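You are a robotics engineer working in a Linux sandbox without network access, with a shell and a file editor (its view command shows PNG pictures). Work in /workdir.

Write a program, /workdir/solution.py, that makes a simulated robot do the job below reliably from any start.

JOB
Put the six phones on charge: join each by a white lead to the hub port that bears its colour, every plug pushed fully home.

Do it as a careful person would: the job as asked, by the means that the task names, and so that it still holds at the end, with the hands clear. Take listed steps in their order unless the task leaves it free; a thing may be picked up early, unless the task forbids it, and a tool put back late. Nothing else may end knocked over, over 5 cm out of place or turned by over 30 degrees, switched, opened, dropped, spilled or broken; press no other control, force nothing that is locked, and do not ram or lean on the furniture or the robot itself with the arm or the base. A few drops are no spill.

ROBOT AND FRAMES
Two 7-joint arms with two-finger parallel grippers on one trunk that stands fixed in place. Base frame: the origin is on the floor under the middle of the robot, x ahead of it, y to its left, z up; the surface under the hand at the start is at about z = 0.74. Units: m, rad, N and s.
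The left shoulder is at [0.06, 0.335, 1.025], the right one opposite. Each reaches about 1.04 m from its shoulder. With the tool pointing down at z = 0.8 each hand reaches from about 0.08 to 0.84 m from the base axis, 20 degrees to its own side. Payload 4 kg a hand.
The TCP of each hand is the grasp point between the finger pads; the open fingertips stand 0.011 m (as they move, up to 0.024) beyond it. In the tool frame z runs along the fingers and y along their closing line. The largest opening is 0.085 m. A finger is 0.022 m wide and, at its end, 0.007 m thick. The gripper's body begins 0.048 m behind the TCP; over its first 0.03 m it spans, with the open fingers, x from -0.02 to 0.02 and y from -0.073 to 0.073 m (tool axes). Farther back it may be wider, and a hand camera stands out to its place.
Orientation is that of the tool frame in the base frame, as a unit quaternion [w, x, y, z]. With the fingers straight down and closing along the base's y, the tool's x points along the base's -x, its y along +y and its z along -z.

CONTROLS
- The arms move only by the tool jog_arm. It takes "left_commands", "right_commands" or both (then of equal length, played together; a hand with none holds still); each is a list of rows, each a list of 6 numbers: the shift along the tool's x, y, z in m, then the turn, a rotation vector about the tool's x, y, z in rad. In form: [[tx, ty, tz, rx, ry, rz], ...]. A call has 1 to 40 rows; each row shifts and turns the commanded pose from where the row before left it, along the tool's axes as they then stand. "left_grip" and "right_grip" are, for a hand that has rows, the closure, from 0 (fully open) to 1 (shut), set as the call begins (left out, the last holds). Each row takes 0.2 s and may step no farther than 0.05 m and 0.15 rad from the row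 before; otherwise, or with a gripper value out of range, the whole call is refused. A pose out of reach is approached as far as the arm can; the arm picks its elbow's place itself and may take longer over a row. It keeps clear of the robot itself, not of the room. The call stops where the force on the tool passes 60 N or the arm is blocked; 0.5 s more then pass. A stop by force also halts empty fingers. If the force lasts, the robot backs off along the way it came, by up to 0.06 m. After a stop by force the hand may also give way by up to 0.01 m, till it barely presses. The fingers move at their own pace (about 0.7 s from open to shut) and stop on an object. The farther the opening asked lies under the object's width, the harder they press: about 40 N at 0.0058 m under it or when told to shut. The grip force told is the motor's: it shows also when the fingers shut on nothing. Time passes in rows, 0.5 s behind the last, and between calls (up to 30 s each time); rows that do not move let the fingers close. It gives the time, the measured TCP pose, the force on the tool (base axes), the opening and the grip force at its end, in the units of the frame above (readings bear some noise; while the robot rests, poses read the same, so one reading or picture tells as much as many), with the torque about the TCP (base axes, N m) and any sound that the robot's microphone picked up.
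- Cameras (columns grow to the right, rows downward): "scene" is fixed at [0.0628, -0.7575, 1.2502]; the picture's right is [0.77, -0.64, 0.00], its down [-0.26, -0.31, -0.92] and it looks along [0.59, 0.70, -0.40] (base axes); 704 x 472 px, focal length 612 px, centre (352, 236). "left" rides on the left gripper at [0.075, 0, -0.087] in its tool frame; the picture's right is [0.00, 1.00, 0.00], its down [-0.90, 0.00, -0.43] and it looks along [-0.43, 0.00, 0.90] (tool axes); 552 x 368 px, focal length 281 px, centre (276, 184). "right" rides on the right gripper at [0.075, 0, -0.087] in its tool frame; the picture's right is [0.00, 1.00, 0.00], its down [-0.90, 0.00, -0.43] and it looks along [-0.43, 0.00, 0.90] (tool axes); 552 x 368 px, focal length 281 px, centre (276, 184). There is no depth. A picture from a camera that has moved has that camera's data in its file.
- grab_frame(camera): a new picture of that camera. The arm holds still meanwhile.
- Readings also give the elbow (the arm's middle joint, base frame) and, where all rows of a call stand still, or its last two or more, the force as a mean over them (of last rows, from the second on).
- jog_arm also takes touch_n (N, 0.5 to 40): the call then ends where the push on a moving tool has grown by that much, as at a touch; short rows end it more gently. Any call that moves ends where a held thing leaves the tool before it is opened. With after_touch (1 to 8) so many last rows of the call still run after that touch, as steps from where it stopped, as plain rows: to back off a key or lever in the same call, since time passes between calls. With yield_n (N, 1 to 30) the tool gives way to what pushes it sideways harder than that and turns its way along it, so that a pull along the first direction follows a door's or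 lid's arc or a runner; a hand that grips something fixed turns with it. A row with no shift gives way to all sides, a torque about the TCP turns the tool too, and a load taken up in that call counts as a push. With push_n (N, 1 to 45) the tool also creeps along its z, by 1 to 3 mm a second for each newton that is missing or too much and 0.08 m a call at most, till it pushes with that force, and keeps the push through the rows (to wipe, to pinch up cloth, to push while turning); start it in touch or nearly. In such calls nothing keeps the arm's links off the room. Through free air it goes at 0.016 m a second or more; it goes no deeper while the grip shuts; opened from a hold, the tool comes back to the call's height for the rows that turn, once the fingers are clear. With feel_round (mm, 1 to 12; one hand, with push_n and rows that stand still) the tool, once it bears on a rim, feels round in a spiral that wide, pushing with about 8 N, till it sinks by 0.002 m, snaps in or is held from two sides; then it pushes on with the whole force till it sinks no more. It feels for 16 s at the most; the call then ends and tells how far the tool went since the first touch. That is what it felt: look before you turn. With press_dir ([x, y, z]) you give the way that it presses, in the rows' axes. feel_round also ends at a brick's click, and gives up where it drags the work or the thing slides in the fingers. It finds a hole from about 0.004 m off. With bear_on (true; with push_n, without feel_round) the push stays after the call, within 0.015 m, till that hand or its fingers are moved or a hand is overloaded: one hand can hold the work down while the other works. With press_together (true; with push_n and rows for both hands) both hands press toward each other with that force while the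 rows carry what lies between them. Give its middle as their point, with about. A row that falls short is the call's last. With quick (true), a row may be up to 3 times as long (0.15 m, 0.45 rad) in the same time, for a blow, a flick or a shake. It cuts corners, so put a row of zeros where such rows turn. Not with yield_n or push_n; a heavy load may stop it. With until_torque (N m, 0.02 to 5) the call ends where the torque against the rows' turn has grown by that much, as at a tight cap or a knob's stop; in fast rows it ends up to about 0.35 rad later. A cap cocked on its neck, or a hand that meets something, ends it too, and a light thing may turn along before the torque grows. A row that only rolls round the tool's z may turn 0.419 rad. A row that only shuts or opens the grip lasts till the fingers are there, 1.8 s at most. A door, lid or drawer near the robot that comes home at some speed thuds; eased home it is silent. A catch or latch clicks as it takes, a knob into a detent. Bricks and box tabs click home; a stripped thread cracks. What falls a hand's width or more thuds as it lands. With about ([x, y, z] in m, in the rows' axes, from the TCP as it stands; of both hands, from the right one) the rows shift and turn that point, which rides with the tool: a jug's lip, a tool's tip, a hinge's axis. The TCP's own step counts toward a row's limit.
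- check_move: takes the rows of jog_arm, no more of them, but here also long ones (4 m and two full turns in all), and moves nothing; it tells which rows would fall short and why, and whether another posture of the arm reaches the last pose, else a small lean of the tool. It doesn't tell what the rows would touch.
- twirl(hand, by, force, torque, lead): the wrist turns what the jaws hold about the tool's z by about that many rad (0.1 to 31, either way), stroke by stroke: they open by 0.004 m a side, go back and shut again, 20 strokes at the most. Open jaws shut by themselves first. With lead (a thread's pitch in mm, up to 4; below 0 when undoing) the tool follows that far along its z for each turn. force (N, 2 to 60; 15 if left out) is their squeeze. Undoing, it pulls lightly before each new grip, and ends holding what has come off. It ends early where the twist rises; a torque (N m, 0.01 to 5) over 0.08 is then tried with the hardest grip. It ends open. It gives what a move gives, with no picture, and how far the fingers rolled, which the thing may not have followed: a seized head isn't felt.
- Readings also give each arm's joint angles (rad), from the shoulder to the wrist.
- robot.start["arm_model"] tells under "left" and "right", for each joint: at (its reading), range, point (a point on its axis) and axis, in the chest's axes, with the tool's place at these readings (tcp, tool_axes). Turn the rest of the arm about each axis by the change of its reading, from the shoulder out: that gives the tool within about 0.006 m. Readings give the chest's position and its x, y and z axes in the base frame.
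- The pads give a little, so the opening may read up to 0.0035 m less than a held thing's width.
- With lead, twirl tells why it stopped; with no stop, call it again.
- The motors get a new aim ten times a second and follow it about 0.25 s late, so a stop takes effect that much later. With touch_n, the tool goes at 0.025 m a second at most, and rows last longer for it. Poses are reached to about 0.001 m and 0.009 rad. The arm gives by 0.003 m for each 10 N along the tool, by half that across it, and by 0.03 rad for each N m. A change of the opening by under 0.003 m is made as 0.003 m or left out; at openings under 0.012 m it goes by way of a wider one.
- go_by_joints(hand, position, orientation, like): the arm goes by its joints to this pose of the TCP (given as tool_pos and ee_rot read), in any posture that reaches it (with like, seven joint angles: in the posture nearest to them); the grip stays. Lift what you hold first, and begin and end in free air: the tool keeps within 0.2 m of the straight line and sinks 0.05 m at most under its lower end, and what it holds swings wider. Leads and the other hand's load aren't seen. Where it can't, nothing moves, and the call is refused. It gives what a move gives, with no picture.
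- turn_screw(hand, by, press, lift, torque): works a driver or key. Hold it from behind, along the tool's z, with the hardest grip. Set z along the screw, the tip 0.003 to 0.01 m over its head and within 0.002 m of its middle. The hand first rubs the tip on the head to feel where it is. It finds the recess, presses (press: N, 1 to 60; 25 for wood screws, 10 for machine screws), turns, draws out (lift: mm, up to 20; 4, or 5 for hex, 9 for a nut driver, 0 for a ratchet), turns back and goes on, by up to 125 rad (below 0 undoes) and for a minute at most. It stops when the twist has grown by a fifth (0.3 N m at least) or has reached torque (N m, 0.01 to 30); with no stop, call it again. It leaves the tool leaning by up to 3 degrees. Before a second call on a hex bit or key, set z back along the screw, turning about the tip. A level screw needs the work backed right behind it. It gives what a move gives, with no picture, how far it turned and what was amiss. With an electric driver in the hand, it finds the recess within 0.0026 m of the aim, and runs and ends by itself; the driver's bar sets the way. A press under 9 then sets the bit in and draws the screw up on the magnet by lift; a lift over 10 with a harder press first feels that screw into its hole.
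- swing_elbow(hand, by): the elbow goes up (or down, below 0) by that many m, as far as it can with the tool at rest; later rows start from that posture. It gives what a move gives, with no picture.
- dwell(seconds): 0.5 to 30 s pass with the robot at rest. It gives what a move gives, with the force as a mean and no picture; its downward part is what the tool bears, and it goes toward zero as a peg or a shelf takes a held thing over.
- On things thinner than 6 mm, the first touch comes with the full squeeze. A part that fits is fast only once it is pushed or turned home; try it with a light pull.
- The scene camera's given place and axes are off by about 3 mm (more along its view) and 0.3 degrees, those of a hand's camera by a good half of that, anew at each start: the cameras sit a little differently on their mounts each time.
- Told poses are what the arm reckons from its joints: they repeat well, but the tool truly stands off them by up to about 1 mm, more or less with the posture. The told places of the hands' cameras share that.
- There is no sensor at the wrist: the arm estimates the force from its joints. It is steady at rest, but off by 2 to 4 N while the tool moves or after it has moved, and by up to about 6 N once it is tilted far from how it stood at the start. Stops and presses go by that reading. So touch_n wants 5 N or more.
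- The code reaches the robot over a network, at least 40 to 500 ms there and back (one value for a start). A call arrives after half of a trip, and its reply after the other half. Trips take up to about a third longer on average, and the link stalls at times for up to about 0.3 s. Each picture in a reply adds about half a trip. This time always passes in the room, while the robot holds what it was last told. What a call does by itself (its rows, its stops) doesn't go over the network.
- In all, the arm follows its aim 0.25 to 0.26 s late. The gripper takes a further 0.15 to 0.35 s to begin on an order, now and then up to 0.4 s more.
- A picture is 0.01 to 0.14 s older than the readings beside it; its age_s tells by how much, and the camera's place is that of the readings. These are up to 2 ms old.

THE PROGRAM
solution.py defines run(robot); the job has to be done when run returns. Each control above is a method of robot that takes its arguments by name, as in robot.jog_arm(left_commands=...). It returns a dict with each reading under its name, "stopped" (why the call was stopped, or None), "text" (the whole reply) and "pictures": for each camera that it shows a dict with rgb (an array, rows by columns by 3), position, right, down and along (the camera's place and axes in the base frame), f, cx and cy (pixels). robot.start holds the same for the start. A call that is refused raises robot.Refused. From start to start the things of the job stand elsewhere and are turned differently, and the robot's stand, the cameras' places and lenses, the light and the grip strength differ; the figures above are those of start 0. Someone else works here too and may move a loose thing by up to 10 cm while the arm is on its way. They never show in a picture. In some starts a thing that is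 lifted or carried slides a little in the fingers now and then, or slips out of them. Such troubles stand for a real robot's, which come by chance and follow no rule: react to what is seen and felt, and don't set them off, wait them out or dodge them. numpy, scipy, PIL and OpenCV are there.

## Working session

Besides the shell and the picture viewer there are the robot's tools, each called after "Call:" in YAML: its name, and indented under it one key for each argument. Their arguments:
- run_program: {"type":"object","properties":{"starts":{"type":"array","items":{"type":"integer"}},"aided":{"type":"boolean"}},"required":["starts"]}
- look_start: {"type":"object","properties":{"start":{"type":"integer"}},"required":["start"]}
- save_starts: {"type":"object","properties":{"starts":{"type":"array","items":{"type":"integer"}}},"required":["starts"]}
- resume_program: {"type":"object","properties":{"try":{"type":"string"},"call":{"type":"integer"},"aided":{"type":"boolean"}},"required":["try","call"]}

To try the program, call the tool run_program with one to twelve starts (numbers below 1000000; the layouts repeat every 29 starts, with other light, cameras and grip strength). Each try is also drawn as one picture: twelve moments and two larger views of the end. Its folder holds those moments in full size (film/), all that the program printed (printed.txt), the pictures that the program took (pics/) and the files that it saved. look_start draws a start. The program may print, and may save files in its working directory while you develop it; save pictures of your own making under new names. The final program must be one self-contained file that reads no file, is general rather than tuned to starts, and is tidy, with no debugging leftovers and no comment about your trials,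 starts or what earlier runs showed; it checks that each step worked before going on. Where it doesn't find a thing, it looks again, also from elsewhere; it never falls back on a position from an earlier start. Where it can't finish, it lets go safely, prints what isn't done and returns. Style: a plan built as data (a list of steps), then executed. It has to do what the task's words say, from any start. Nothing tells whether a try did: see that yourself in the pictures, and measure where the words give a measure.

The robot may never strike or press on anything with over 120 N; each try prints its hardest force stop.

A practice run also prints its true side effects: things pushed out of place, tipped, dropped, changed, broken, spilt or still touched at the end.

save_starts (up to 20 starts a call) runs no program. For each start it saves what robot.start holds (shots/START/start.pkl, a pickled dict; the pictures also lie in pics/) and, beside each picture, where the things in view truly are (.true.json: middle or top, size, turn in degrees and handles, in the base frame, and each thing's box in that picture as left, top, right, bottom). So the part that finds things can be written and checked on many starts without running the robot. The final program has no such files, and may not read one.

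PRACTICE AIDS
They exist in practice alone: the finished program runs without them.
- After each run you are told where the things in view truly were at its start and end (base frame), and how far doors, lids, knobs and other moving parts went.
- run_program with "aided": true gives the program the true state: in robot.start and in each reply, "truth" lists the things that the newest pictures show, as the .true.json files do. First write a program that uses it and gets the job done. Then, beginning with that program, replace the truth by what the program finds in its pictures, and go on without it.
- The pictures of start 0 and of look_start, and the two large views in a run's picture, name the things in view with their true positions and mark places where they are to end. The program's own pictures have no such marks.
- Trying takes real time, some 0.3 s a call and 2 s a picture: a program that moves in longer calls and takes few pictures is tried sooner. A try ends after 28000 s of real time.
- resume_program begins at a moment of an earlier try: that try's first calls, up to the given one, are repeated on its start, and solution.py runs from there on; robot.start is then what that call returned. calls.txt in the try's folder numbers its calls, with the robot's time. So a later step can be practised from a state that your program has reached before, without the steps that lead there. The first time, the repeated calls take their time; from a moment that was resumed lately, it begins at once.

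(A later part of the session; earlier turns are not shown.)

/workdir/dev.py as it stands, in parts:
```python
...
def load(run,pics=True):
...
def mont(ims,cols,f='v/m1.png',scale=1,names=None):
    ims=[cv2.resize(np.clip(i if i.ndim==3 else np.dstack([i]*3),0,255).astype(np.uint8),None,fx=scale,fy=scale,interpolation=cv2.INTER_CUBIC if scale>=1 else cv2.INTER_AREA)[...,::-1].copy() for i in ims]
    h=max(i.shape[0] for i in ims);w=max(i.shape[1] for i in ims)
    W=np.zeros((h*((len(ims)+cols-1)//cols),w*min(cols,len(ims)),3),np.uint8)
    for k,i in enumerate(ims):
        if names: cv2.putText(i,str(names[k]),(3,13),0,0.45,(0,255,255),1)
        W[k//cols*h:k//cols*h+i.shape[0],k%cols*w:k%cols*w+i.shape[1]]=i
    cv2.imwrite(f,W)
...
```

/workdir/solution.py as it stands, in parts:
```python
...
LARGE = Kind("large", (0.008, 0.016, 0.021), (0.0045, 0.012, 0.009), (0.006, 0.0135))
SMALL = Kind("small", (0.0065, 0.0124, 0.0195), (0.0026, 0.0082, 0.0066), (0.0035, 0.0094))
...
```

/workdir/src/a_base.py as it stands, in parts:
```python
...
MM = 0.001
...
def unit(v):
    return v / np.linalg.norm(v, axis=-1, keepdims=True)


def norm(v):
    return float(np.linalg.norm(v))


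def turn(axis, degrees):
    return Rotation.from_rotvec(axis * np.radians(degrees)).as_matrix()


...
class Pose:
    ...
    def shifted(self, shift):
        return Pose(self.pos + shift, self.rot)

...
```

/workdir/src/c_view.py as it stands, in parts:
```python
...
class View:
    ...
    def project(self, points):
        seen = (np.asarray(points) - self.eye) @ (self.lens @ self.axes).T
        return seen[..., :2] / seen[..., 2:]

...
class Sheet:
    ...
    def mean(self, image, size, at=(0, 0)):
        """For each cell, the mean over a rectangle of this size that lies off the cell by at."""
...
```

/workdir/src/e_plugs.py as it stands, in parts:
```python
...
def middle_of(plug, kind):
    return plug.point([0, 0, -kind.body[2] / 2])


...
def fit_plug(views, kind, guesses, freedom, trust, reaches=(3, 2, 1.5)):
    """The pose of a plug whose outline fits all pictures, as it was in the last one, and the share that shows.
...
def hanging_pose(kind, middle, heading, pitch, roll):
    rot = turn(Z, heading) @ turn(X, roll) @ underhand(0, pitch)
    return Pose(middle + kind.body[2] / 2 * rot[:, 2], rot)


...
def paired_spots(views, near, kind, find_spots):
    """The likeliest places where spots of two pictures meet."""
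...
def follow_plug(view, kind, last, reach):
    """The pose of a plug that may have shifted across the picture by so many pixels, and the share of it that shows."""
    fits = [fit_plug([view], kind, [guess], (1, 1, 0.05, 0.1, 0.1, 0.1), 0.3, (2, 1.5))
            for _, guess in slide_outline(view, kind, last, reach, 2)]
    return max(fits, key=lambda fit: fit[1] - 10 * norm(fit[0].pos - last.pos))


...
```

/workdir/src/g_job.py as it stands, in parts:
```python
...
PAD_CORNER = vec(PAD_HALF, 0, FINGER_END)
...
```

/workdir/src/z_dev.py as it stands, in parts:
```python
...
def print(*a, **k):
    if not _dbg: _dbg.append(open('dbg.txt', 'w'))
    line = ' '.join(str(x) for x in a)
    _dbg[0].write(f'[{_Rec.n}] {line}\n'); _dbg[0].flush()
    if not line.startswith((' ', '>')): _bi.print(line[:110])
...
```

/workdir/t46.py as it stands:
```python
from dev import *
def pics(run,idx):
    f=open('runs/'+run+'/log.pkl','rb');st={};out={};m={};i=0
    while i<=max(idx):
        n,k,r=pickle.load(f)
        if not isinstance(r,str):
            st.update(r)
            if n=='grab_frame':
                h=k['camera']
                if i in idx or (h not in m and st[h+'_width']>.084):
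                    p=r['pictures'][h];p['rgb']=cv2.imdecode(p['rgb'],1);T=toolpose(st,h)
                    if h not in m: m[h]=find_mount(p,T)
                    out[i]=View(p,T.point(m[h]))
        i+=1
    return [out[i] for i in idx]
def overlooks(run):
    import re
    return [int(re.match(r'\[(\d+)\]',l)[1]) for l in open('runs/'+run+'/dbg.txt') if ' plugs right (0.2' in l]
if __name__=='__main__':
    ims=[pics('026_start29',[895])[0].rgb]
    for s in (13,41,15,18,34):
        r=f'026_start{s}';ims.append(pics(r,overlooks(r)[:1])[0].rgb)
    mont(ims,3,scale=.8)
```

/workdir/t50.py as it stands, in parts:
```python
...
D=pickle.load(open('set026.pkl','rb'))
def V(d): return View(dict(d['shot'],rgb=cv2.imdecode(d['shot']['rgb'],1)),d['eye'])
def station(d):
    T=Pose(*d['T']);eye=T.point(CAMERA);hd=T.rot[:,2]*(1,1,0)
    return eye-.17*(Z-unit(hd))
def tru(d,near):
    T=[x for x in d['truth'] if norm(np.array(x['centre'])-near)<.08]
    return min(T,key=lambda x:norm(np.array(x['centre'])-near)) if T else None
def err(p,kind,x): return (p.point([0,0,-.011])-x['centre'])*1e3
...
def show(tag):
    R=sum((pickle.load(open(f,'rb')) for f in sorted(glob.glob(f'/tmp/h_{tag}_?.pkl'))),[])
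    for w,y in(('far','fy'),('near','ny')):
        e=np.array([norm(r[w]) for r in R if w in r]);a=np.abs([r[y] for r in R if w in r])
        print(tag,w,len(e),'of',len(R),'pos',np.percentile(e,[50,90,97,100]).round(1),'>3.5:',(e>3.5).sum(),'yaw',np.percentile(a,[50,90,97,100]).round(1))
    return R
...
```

```bash
cd /workdir && export OMP_NUM_THREADS=1 OPENBLAS_NUM_THREADS=1 && cat > t51.py <<'EOF'
from t50 import *
A={r['id']:r for r in show('old')};B={r['id']:r for r in show(sys.argv[1])}
f=lambda r:f"{r['share']:.2f} "+(f"{norm(r['far']):.1f}/{r['fy']:.0f}" if 'far' in r else '-')+(f" near {r['ns']:.2f} {norm(r['near']):.1f}" if 'near' in r else '')
for k in A:
    a,b=A[k],B[k]
    if any('far' not in r or norm(r['far'])>3.3 or norm(r.get('near',0))>3 for r in (a,b)): print(k,a['k'],a['what'],a['tilt'],a['yaw'],'|',f(a),'|',f(b))
print('mean share',np.mean([r['share'] for r in A.values()]),np.mean([r['share'] for r in B.values()]))
EOF
python3 t51.py q
```

```text
old far 141 of 149 pos [1.6 2.9 5.6 6.9] >3.5: 10 yaw [ 1.7  3.6  5.4 37.8]
old near 114 of 149 pos [ 1.2  2.4  5.6 16.3] >3.5: 5 yaw [1.5 3.3 4.7 9.1]
q far 138 of 149 pos [ 1.5  2.5  3.  17.5] >3.5: 3 yaw [1.7 3.3 5.1 7.7]
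q near 112 of 149 pos [ 1.1  2.2  2.7 12.7] >3.5: 2 yaw [1.3 2.9 4.  5.1]
('026_start13', 350) 40 far 25 -80.0 | 0.83 3.8/-0 | 0.83 2.8/-0
('026_start13', 391) 50 far 25 -24.0 | 0.85 2.8/-4 near 0.82 6.7 | 0.84 2.4/-4 near 0.79 1.0
('026_start13', 840) 102 unseen 5 23.0 | 0.51 - | 0.54 -
('026_start13', 996) 122 unseen 14 56.0 | 0.44 - | 0.44 -
('026_start15', 187) 156 far 22 5.0 | 0.87 6.2/2 near 0.83 0.4 | 0.86 3.5/2 near 0.81 0.5
('026_start18', 227) 262 far 4 175.0 | 0.72 5.9/4 near 0.77 2.3 | 0.71 2.5/0 near 0.77 2.2
('026_start19', 489) 388 far 1 174.0 | 0.87 0.2/-0 near 0.82 2.3 | 0.87 0.2/-0 near 0.80 4.2
('026_start19', 821) 422 unseen 40 -165.0 | 0.46 - | 0.50 -
('026_start34', 244) 752 unseen 3 165.0 | 0.52 - | 0.51 -
('026_start34', 261) 756 unseen 4 173.0 | 0.53 - | 0.53 -
('026_start34', 277) 760 far 4 152.0 | 0.75 1.6/-9 near 0.73 1.6 | 0.50 -
('026_start34', 456) 778 far 25 -8.0 | 0.87 1.0/-4 near 0.82 7.8 | 0.86 1.2/-4 near 0.81 1.3
('026_start35', 396) 924 unseen 2 -168.0 | 0.47 - | 0.55 -
('026_start35', 709) 960 far 2 19.0 | 0.64 2.7/-1 near 0.70 0.9 | 0.57 -
('026_start41', 79) 992 unseen 3 165.0 | 0.50 - | 0.45 -
('026_start41', 89) 994 far 3 124.0 | 0.76 3.3/-2 | 0.76 1.5/-2
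('026_start45', 370) 1128 far 3 175.0 | 0.63 1.9/-38 | 0.59 -
('026_start13', 40) 1 far 1 14.0 | 0.79 1.2/1 near 0.76 2.0 | 0.61 17.5/8 near 0.63 12.7
('026_start13', 317) 33 far 49 8.0 | 0.44 - | 0.43 -
('026_start13', 325) 35 far 48 -13.0 | 0.85 5.2/6 near 0.77 3.0 | 0.84 3.0/6 near 0.76 1.7
('026_start15', 69) 143 far 1 130.0 | 0.77 6.9/-5 | 0.76 4.0/-5
('026_start15', 356) 177 far 8 142.0 | 0.80 6.0/4 near 0.78 2.5 | 0.79 1.8/4 near 0.76 1.0
('026_start15', 372) 181 far 8 142.0 | 0.78 5.4/4 near 0.77 3.9 | 0.77 1.1/3 near 0.74 0.9
('026_start19', 217) 359 far 3 125.0 | 0.83 4.3/-2 | 0.82 2.1/-3
('026_start19', 875) 431 far 26 -169.0 | 0.89 0.6/3 near 0.83 16.3 | 0.89 0.6/3 near 0.82 0.2
('026_start19', 899) 437 far 26 -169.0 | 0.89 1.0/2 near 0.84 13.1 | 0.89 0.9/2 near 0.83 1.3
('026_start29', 204) 583 far 11 148.0 | 0.84 3.3/1 near 0.86 2.3 | 0.84 3.2/1 near 0.86 2.5
('026_start34', 418) 771 far 45 -14.0 | 0.89 5.7/5 near 0.87 0.5 | 0.86 1.2/5 near 0.86 0.3
('026_start35', 821) 971 far 2 176.0 | 0.88 4.8/0 near 0.89 3.1 | 0.87 2.8/-1 near 0.88 2.4
mean share 0.8119738065698627 0.8074948235560812
```

```bash
cd /workdir && export OMP_NUM_THREADS=1 OPENBLAS_NUM_THREADS=1 && cat > t52.py <<'EOF'
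from t50 import *
ims=[];names=[]
for k in map(int,sys.argv[1:]):
    d=D[k];kind=LARGE if d['hand']=='left' else SMALL;st=station(d);x=tru(d,st+.011*Z);c=np.array(x['centre']);vs=[V(D[k-1]),V(d)]
    o=[]
    for fs in (upright_spots,bright_spots):
        ranks=[]
        for v in vs:
            e=[norm(v.project(p)-v.project(c)) for s,p in fs(v,st,kind)];j=int(np.argmin(e));ranks.append((j,round(e[j])))
        o+=[ranks,[round(norm(p-c)*1e3) for p in paired_spots(vs,st,kind,fs)]]
    G=[hanging_pose(kind,c,x['yaw']+90,a,b) for a in(-10,0,10) for b in(-10,0,10)] if x['tilt']<20 else [hanging_pose(kind,c,x['yaw']+90,a,b) for a in range(-50,51,10) for b in range(-50,51,10) if abs(np.hypot(a,b)-x['tilt'])<8]
    p,s=max((fit_plug(vs,kind,[g]*2,[20]*6,.6) for g in G),key=lambda f:f[1])
    print(k,kind.name,((c-st)*1e3).round(),*o,'oracle',round(s,2),err(p,kind,x).round(1))
    for v in vs:
        u=v.project(c).round().astype(int);ims.append(cv2.getRectSubPix(v.rgb,(72,72),tuple(map(float,u))));names.append(k)
mont(ims,8,scale=2.3,names=names)
EOF
python3 t52.py 1 760 960 1128 102 122 422 752 756 924 992 33
```

```text
1 small [-3.  7. 12.] [(3, 11), (0, 3)] [21, 27, 63] [(7, 11), (2, 7)] [57, 61, 65] oracle 0.48 [-0.3  1.  -2.3]
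760 large [ 6. -0. 11.] [(0, 13), (2, 2)] [28, 15, 82] [(11, 11), (4, 7)] [24, 83, 29] oracle 0.53 [-1.4 -1.7 -2.3]
960 small [14. -6. 19.] [(0, 9), (4, 1)] [12, 16, 74] [(4, 10), (7, 6)] [9, 8, 77] oracle 0.59 [-0.7  2.2 -0.8]
1128 large [ 9. -1. 16.] [(0, 9), (0, 2)] [11, 24, 6] [(2, 11), (2, 6)] [57, 52, 69] oracle 0.59 [ 0.9 -2.3 -1.7]
102 small [ 6. -7. 21.] [(11, 3), (2, 2)] [57, 58, 77] [(5, 4), (4, 7)] [125, 69, 49] oracle 0.78 [ 0.1 -0.4  0.2]
122 small [23. -3. 28.] [(5, 35), (0, 4)] [64, 42, 40] [(10, 16), (7, 8)] [109, 56, 28] oracle 0.83 [ 0.  -2.3  0.5]
422 large [20.  3. 26.] [(5, 3), (1, 51)] [69] [(1, 7), (1, 7)] [43, 69, 40] oracle 0.83 [ 0.6 -0.4 -0. ]
752 large [13.  1. 16.] [(1, 10), (1, 1)] [18, 12, 19] [(8, 8), (2, 6)] [77, 74, 72] oracle 0.53 [-1.3  0.8  0.4]
756 large [ 5. -1.  9.] [(0, 14), (0, 1)] [71, 92, 71] [(8, 8), (2, 6)] [63, 58, 68] oracle 0.57 [-0.7  2.1  2.1]
924 large [-0.  9. 11.] [(0, 26), (1, 0)] [19, 70, 69] [(10, 15), (1, 10)] [58, 77, 59] oracle 0.47 [1.5 0.7 3.6]
992 large [14.  1. 17.] [(0, 11), (0, 0)] [16, 20, 32] [(11, 8), (1, 6)] [71, 40, 84] oracle 0.54 [-0.6  1.   1.1]
33 small [18. 13. 36.] [(21, 37), (1, 40)] [41, 37, 38] [(2, 7), (2, 8)] [110, 29, 36] oracle 0.77 [ 0.1 -2.6  1.1]
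```

View /workdir/v/m1.png

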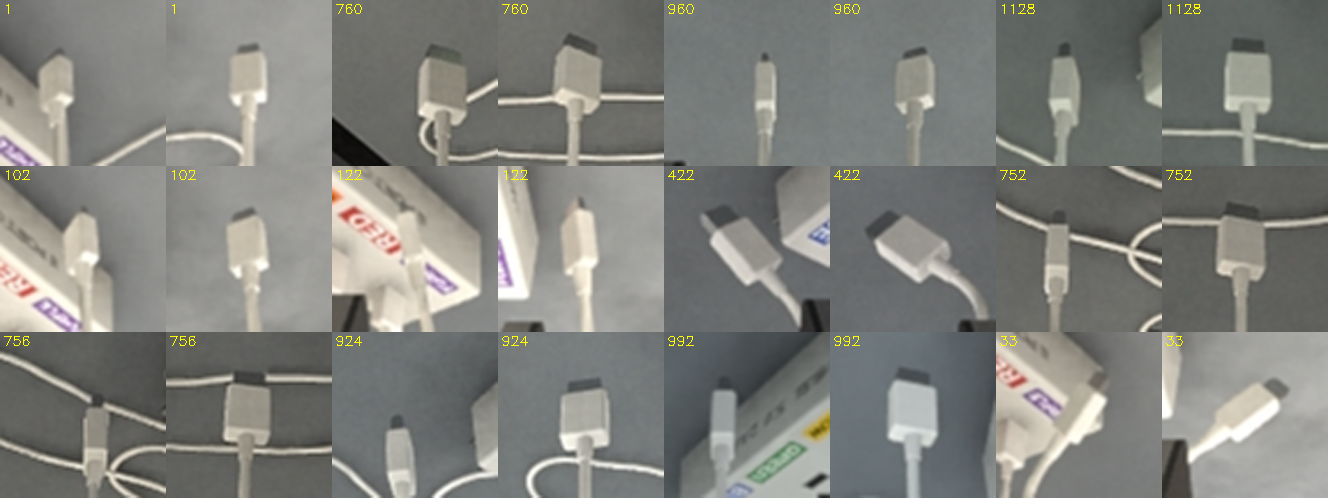

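```bash
cd /workdir && export OMP_NUM_THREADS=1 OPENBLAS_NUM_THREADS=1 && cat > t53.py <<'EOF'
from t50 import *
import re
def logged(run):
    o={}
    for l in open('runs/'+run+'/dbg.txt'):
        m=re.match(r'\[(\d+)\]\s+held .*moved \[(.*)\] grip \[(.*)\] lean (\d+)',l)
        if m:
            g=np.array(m[3].split(),float)*MM;R=turn(Y,float(m[4]));o[int(m[1])]=(Pose(PAD_CORNER-R@g,R),np.array(m[2].split(),float))
    return o
LG={r:logged(r) for r in {d['run'] for d in D}}
def cases():
    for k,d in enumerate(D):
        if d['what']!='held': continue
        kind=LARGE if d['hand']=='left' else SMALL;T=Pose(*d['T']);h,mv=LG[d['run']][d['i']];p=T*h
        x=[x for x in d['truth'] if norm(np.array(x['centre'])-p.pos)<.035]
        if x: yield k,d,kind,T,p,mv,min(x,key=lambda x:norm(np.array(x['centre'])-p.pos))
if __name__=='__main__':
    out=[]
    for k,d,kind,T,p,mv,x in cases():
        if k%2!=int(sys.argv[1]): continue
        v=V(d);s=unit(middle_of(p,kind)-v.eye);F=[]
        for z in range(-18,19,3):
            q,sh=follow_plug(v,kind,p.shifted(z*MM*s),3);F.append(sh)
        out.append(dict(k=k,id=(d['run'],d['i']),kind=kind.name,first=D[k-1]['what']=='near',e=err(p,kind,x)@s,F=np.array(F)))
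    pickle.dump(out,open(f'/tmp/d_{sys.argv[1]}.pkl','wb'))
EOF
time (python3 t53.py 0 & python3 t53.py 1; wait); cat > t54.py <<'EOF'
import pickle,numpy as np
np.set_printoptions(precision=2,suppress=True,linewidth=170)
R=pickle.load(open('/tmp/d_0.pkl','rb'))+pickle.load(open('/tmp/d_1.pkl','rb'));zs=np.arange(-18,19,3)
for kind in('large','small'):
  for first in (True,False):
    S=[r for r in R if r['kind']==kind and r['first']==first]
    e=np.array([r['e'] for r in S]);b=np.array([r['e']+zs[r['F'].argmax()] for r in S]);g=np.array([r['F'].max()-r['F'][6] for r in S])
    print(kind,first,len(S),'now',np.percentile(e,[1,10,50,90,99]),'best',np.percentile(b,[1,10,50,90,99]),'gain ok',np.percentile(g[abs(e)<3],[50,90,99,100]),'share',np.percentile([r['F'][6] for r in S if abs(r['e'])<3],[1,10,50]))
for r in R:
    if r['first'] and (abs(r['e'])>3 or r['F'].max()-r['F'][6]>.06): print(r['id'],r['kind'],round(r['e'],1),r['F'])
EOF
python3 t54.py
```

```text
large True 57 now [-2.84 -2.18 -0.41  2.19 10.52] best [-2.71 -2.    1.6   4.32 10.16] gain ok [0.03 0.11 0.14 0.14] share [0.56 0.58 0.62]
large False 201 now [-3.44 -2.04  0.08 15.61 16.24] best [-5.75 -3.65 -0.94  2.76  7.66] gain ok [0.02 0.08 0.13 0.17] share [0.47 0.52 0.6 ]
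small True 56 now [-3.22 -2.3  -0.78  1.39 19.93] best [-2.97 -0.59  3.78  7.27 10.11] gain ok [0.04 0.13 0.21 0.22] share [0.53 0.57 0.65]
small False 171 now [-3.73 -2.34 -0.9   1.03 15.68] best [-3.81 -1.49  0.9   5.1   7.3 ] gain ok [0.01 0.1  0.19 0.21] share [0.56 0.61 0.69]
('026_start13', 46) small -1.3 [0.38 0.37 0.46 0.47 0.47 0.43 0.59 0.68 0.78 0.74 0.69 0.55 0.51]
('026_start13', 188) small -1.8 [0.42 0.42 0.46 0.47 0.48 0.51 0.54 0.67 0.74 0.75 0.71 0.59 0.49]
('026_start13', 331) small -3.4 [0.38 0.38 0.41 0.45 0.43 0.38 0.5  0.61 0.68 0.73 0.72 0.62 0.59]
('026_start13', 516) large -1.2 [0.42 0.44 0.35 0.4  0.56 0.62 0.6  0.72 0.62 0.52 0.52 0.48 0.51]
('026_start15', 83) large 0.4 [0.43 0.47 0.48 0.56 0.54 0.61 0.62 0.69 0.61 0.56 0.6  0.56 0.54]
('026_start15', 378) large 4.6 [0.48 0.44 0.49 0.52 0.59 0.64 0.64 0.61 0.47 0.61 0.61 0.5  0.45]
('026_start15', 513) large -0.3 [0.33 0.46 0.44 0.52 0.61 0.61 0.6  0.73 0.68 0.58 0.56 0.5  0.51]
('026_start15', 653) large -0.4 [0.32 0.38 0.38 0.41 0.51 0.55 0.65 0.78 0.68 0.61 0.53 0.47 0.5 ]
('026_start19', 230) large -1.6 [0.25 0.32 0.37 0.35 0.49 0.53 0.61 0.67 0.61 0.55 0.56 0.51 0.42]
('026_start19', 906) small 15.9 [0.56 0.46 0.57 0.6  0.39 0.51 0.46 0.43 0.46 0.49 0.45 0.4  0.25]
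('026_start20', 710) small 1.0 [0.43 0.45 0.48 0.48 0.49 0.54 0.57 0.63 0.68 0.64 0.6  0.54 0.51]
('026_start32', 76) large 0.2 [0.32 0.37 0.35 0.41 0.47 0.59 0.58 0.69 0.62 0.54 0.4  0.43 0.41]
('026_start32', 222) small 1.3 [0.34 0.38 0.4  0.4  0.45 0.51 0.6  0.67 0.65 0.66 0.58 0.49 0.45]
('026_start32', 377) small -1.6 [0.33 0.41 0.46 0.48 0.5  0.45 0.61 0.69 0.69 0.66 0.6  0.5  0.41]
('026_start32', 671) large -1.5 [0.27 0.36 0.37 0.35 0.42 0.55 0.6  0.69 0.65 0.56 0.49 0.44 0.42]
('026_start34', 464) large 15.4 [0.68 0.65 0.55 0.5  0.53 0.43 0.45 0.4  0.34 0.34 0.37 0.31 0.31]
('026_start35', 827) large -2.5 [0.39 0.41 0.34 0.37 0.5  0.52 0.61 0.72 0.63 0.63 0.61 0.47 0.45]
('026_start41', 232) small -3.1 [0.4  0.51 0.47 0.5  0.52 0.55 0.55 0.57 0.6  0.55 0.55 0.52 0.48]
('026_start41', 393) small -0.7 [0.42 0.46 0.44 0.45 0.52 0.58 0.67 0.74 0.75 0.65 0.56 0.57 0.66]
('026_start41', 695) large -1.6 [0.32 0.34 0.36 0.36 0.57 0.5  0.59 0.65 0.67 0.59 0.46 0.38 0.51]
('026_start41', 839) large -2.0 [0.33 0.34 0.4  0.42 0.5  0.48 0.64 0.73 0.64 0.6  0.49 0.46 0.51]
('026_start45', 343) small -1.0 [0.47 0.47 0.46 0.48 0.47 0.59 0.64 0.7  0.73 0.66 0.55 0.53 0.51]
('026_start45', 839) small -1.1 [0.43 0.42 0.37 0.37 0.46 0.55 0.67 0.73 0.75 0.6  0.58 0.63 0.55]
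('026_start13', 397) large 6.7 [0.42 0.53 0.53 0.68 0.65 0.64 0.57 0.66 0.52 0.55 0.59 0.54 0.45]
('026_start13', 863) small -1.2 [0.42 0.36 0.44 0.42 0.46 0.6  0.66 0.75 0.73 0.74 0.65 0.54 0.43]
('026_start13', 1020) small -3.0 [0.36 0.36 0.39 0.38 0.43 0.51 0.62 0.71 0.73 0.68 0.56 0.55 0.52]
('026_start15', 193) small -1.0 [0.39 0.44 0.47 0.49 0.56 0.55 0.59 0.62 0.74 0.73 0.71 0.61 0.6 ]
('026_start15', 335) small -0.6 [0.5  0.5  0.52 0.5  0.54 0.57 0.65 0.64 0.68 0.77 0.74 0.65 0.59]
('026_start15', 680) small -1.2 [0.44 0.47 0.49 0.45 0.51 0.59 0.61 0.65 0.64 0.71 0.7  0.6  0.55]
('026_start18', 389) large -1.6 [0.3  0.3  0.35 0.41 0.44 0.59 0.58 0.72 0.61 0.54 0.45 0.44 0.42]
('026_start18', 829) small -1.5 [0.36 0.41 0.44 0.47 0.45 0.45 0.64 0.69 0.71 0.64 0.54 0.54 0.55]
('026_start19', 496) large -3.1 [0.28 0.36 0.32 0.38 0.46 0.45 0.51 0.58 0.64 0.64 0.54 0.49 0.42]
('026_start19', 837) large -1.9 [0.33 0.39 0.4  0.44 0.4  0.43 0.57 0.64 0.6  0.6  0.61 0.58 0.48]
('026_start19', 884) small 24.9 [0.6  0.55 0.47 0.41 0.35 0.36 0.36 0.42 0.36 0.36 0.26 0.27 0.29]
('026_start20', 47) small -1.1 [0.37 0.42 0.44 0.49 0.51 0.52 0.58 0.59 0.63 0.65 0.69 0.58 0.44]
('026_start20', 678) large -0.4 [0.34 0.42 0.38 0.42 0.51 0.59 0.57 0.66 0.64 0.57 0.49 0.49 0.45]
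('026_start29', 320) small -0.1 [0.46 0.46 0.48 0.55 0.56 0.63 0.62 0.68 0.64 0.62 0.59 0.62 0.63]
('026_start29', 470) large -2.2 [0.31 0.35 0.39 0.42 0.44 0.56 0.58 0.62 0.65 0.61 0.52 0.57 0.54]
('026_start32', 49) small -2.3 [0.32 0.35 0.43 0.48 0.48 0.42 0.54 0.64 0.66 0.65 0.59 0.48 0.39]
('026_start32', 257) large -1.7 [0.3  0.37 0.38 0.4  0.52 0.56 0.62 0.71 0.63 0.55 0.45 0.43 0.46]
('026_start32', 699) small -0.7 [0.28 0.36 0.36 0.44 0.46 0.46 0.54 0.63 0.71 0.67 0.57 0.44 0.42]
('026_start34', 105) large -0.8 [0.35 0.43 0.46 0.48 0.59 0.47 0.57 0.68 0.61 0.55 0.54 0.47 0.4 ]
('026_start35', 419) large -0.5 [0.33 0.36 0.37 0.4  0.43 0.57 0.55 0.61 0.65 0.59 0.54 0.46 0.39]
('026_start41', 728) small -2.5 [0.42 0.41 0.53 0.44 0.47 0.51 0.53 0.65 0.68 0.65 0.73 0.63 0.59]
('026_start45', 79) large 0.7 [0.38 0.37 0.41 0.48 0.51 0.62 0.68 0.78 0.68 0.58 0.55 0.55 0.51]
('026_start45', 222) large -1.7 [0.29 0.35 0.49 0.48 0.48 0.47 0.64 0.68 0.71 0.56 0.47 0.55 0.52]
('026_start45', 682) small -2.1 [0.41 0.4  0.41 0.42 0.41 0.46 0.61 0.64 0.74 0.69 0.61 0.5  0.53]
real	1m16.923s
user	2m28.450s
sys	0m1.443s
```

```bash
cd /workdir && python3 - <<'EOF'
import re,glob,numpy as np
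for f in sorted(glob.glob('runs/026*/dbg.txt')):
    L=open(f).read().split('\n');n=0
    for j,l in enumerate(L):
        m=re.match(r'\[(\d+)\]\s+held .*moved \[(.*)\] grip',l)
        if m and np.linalg.norm(np.array(m[2].split(),float))>1.3 and not ('start34' in f and 460<int(m[1])<800) and not ('start19' in f and 880<int(m[1])<945):
            p=[x for x in L[:j] if ' held ' in x or ' near ' in x][-1]
            print(f[9:16],l[:125],'<<',p[:62].split(']',1)[1].strip())
EOF
grep -h -E "not felt|did not go" runs/026*/dbg.txt; grep -c " push " runs/026*/dbg.txt | tr '\n' ' '; grep -c " aim " runs/026*/dbg.txt | cut -d: -f2 | tr '\n' ' '
```

```text
start13 [1020]     held 0.63 err [ 1.2 -2.3  1.8] yaw -2 tilt 14/15 moved [-1.8 -0.3 -0.9] grip [ 0.8  0.3 -2.1] lean 42 << near 0.71 err [ 0.   0.3 -0.9] yaw -3 tilt 14/15
start20 [231]     held 0.66 err [-0.4 -0.1 -0.2] yaw 2 tilt 1/2 moved [1.4 0.  0.7] grip [-0.4 -0.1 -4.3] lean 35 << near 0.65 err [ 0.1 -0.   0.1] yaw 2 tilt 1/2
start20 [906]     held 0.64 err [-3.1  0.3 -0.2] yaw -0 tilt 1/3 moved [1.8 0.3 0.9] grip [-1.3 -0.2 -5.9] lean 35 << held 0.62 err [-1.5  0.1  0.5] yaw 1 tilt 0/1 moved
start29 [518]     held 0.52 err [-1.5  1.2 -3.2] yaw -2 tilt 0/0 moved [3.2 0.2 1.5] grip [-1.7 -0.3 -7.4] lean 42 << held 0.73 err [-0.3  0.3  0.2] yaw -2 tilt 0/0 moved
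start29 [528]     held 0.73 err [0.5 0.9 0.8] yaw -2 tilt 0/0 moved [-3.3 -0.2 -1.6] grip [-0.3 -0.1 -4.1] lean 42 << held 0.52 err [-1.5  1.2 -3.2] yaw -2 tilt 0/0 moved
start34 [804]     held 0.39 err [15.   0.4 -2.8] yaw -0 tilt 0/2 moved [-2.7  1.2 -1.3] grip [ 9.4 -0.  -1.4] lean 42 << held 0.47 err [14.2 -1.4 -5. ] yaw -0 tilt 0/2 moved
start34 [809]     held 0.48 err [14.1 -0.1 -4.7] yaw -0 tilt 0/2 moved [ 2.8 -0.6  1.3] grip [ 8.2  0.5 -4.3] lean 42 << held 0.39 err [15.   0.4 -2.8] yaw -0 tilt 0/2 moved
start34 [814]     held 0.36 err [15.5  0.4 -2.8] yaw -0 tilt 0/2 moved [-2.8  0.6 -1.4] grip [ 9.4 -0.1 -1.4] lean 42 << held 0.48 err [14.1 -0.1 -4.7] yaw -0 tilt 0/2 moved
start34 [819]     held 0.51 err [14.5 -0.4 -4.8] yaw -0 tilt 0/2 moved [ 2.8 -1.1  1.3] grip [ 8.2  0.9 -4.2] lean 42 << held 0.36 err [15.5  0.4 -2.8] yaw -0 tilt 0/2 moved
start45 [649]     held 0.67 err [ 0.2 -1.9 -1.2] yaw 2 tilt 1/2 moved [ 1.2 -0.   0.6] grip [-0.5  0.  -4.7] lean 35 << near 0.62 err [-0.3 -2.5 -0.3] yaw 2 tilt 0/2
[676] port 4: plug it into the phone: the plug did not go in
[928] port 6: plug it into the phone: the top beside the socket was not felt
[943] port 6: plug it into the phone: the top beside the socket was not felt
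[521] port 4: plug it into the phone: the top beside the socket was not felt
[663] port 3: plug it into the hub: the plug did not go in
[765] port 3: plug it into the hub: the plug did not go in
runs/026_start13/dbg.txt:114 runs/026_start14/dbg.txt:0 runs/026_start15/dbg.txt:75 runs/026_start18/dbg.txt:71 runs/026_start19/dbg.txt:64 runs/026_start20/dbg.txt:66 runs/026_start29/dbg.txt:66 runs/026_start32/dbg.txt:53 runs/026_start34/dbg.txt:120 runs/026_start35/dbg.txt:65 runs/026_start41/dbg.txt:67 runs/026_start45/dbg.txt:68 22 0 13 13 12 12 12 11 53 12 12 13 
```

```bash
cd /workdir && awk '/port 4: hold both/{p=1} /port 4: plug it into the hub/{p=0} p' runs/026_start13/dbg.txt | cut -c1-140 | awk '!/  push /{print;last=""} /  push /{last=$0; n++; if(n%3==0)print}' | head -70
```

```text
[516] > port 4: hold both plugs tip first 979.5
[535]    unseen 0.51 None
[535] port 4: hold both plugs tip first: the hanging plug was not seen
[535] > port 4: take its other plug 1022.2
[545]    hang right [ 9. -9.  9.] ypr [38.  3.  4.]
[545]     far 0.83 
[545]    presenting anew 38 10 [ 0.009 -0.009  0.009]
[552]    hang right [ 4. -2.  2.] ypr [12.  3.  5.]
[552]     far 0.85 
[554]     near 0.82 
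[556]     near 0.8 
[558]     held 0.56  moved [-0.   0.2 -0. ] grip [-1.  -0.2 -3.6] lean 35
[558] > port 4: plug it into the phone 1079.3
[573]     held 0.59  moved [ 0.  -0.4  0. ] grip [-1.   0.2 -3.6] lean 35
[576]     held 0.67  moved [ 0.1 -0.1  0.1] grip [-1.   0.3 -3.7] lean 35
[576]    hole None
[578]    touch [ 0.8 -0.8  0. ] [-1.7  1.2 -0.1] True
[581]     held 0.64  moved [-0.3  0.2 -0.1] grip [-0.9  0.1 -3.4] lean 35
[581]    aim None 0.07
[586]     push [-0.1  0.5  0.1] [-0. -1. 11.]
[591]     held 0.65  moved [-0. -0. -0.] grip [-0.9  0.1 -3.4] lean 35
[591]    aim None 0.05
[598]     push [0.8 0.3 0.2] [-1. -2.  4.]
[601]     push [0.8 0.6 0.1] [-0. -3. 17.]
[605]     held 0.63  moved [ 0.  -0.1  0. ] grip [-0.9  0.2 -3.4] lean 35
[605]    aim None 0.06
[613]     push [-0.1 -0.   0.3] [-3. -3. 11.]
[618]     held 0.68  moved [0.2 0.1 0.1] grip [-1.   0.1 -3.6] lean 35
[618]    aim None 0.08
[625]     push [0.2 0.4 0.2] [-2.  0.  5.]
[628]     push [1.5 0.4 0.2] [-2. -1. 16.]
[632]     held 0.67  moved [-0.1 -0.2 -0.1] grip [-0.9  0.4 -3.5] lean 35
[632]    aim None 0.06
[639]     push [ 0.6 -0.1  0. ] [ 0. -1.  9.]
[644]     held 0.68  moved [-0.   0.3 -0. ] grip [-0.9  0.  -3.5] lean 35
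[644]    aim None 0.08
[648]     push [ 0.1 -0.1 -0.2] [-1. -2.  5.]
[654]     held 0.68  moved [ 0.2 -0.3  0.1] grip [-1.   0.3 -3.7] lean 35
[654]    aim None 0.12
[660]     push [0.4 0.5 0.3] [ 2. -0.  3.]
[663]     push [0.5 0.3 0.2] [ 0.  0. 14.]
[667]     held 0.72  moved [0.1 0.2 0. ] grip [-1.   0.1 -3.7] lean 35
[667]    aim None 0.08
[671]     push [1.4 0.3 0.3] [ 2. -1. 12.]
[676]     held 0.67  moved [-0.1 -0.1 -0. ] grip [-1.   0.2 -3.7] lean 35
[676]    aim None 0.12
[676] port 4: plug it into the phone: the plug did not go in
[676] > port 4: hold both plugs tip first 1206.9
[700]    hang right [ 5. 11. 24.] ypr [-10. -39. -18.]
[700]     far 0.72 
[703]     near 0.7 
[705]     near 0.74 
[707]     held 0.71  moved [ 0.6 -0.1  0.3] grip [-0.8  0.1 -4.4] lean 25
[707] > port 4: plug it into the phone 1275.4
[725]     held 0.69  moved [ 0.  -0.2  0. ] grip [-0.8  0.2 -4.4] lean 25
[728]     held 0.68  moved [-0.1 -0.  -0. ] grip [-0.7  0.2 -4.4] lean 25
[728]    hole [-0.2 -1.9 -0.5]
[730]    touch [-0.2 -0.5 -0.4] [ 0.1 -2.2  1.2] True
[733]     held 0.67  moved [-0.1  0.2 -0. ] grip [-0.7  0.  -4.3] lean 25
[733]    aim None 0.08
[740]     push [-0.2 -0.2 -0.8] [-1. -1.  6.]
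[743]     push [ 0.7  0.5 -4.1] [-2. -2. 12.]
[744]    heard snap jog_arm 1327.2
```

```bash
cd /workdir && export OMP_NUM_THREADS=1 OPENBLAS_NUM_THREADS=1 && cat > t55.py <<'EOF'
from t46 import *
idx=[int(x) for x in sys.argv[2:]]
mont([v.rgb[100:310,171:381] for v in pics(sys.argv[1],idx)],4,scale=1.6,names=idx)
EOF
python3 t55.py 026_start13 573 576 581 667 725 728 733 748; python3 - <<'EOF'
import pickle
f=open('/workdir/runs/026_start13/log.pkl','rb')
for i in range(582):
    n,k,r=pickle.load(f)
print([(x['name'],x['centre']) for x in r['truth'] if 'small' in x['name']])
EOF
```

```text
[('small lead plug', [0.662, 0.088, 0.929]), ('small lead plug', [0.662, 0.0, 0.929]), ('small lead plug', [0.6, 0.088, 0.907]), ('small lead plug', [0.733, -0.249, 0.743]), ('small lead plug', [0.611, -0.308, 0.743])]
```

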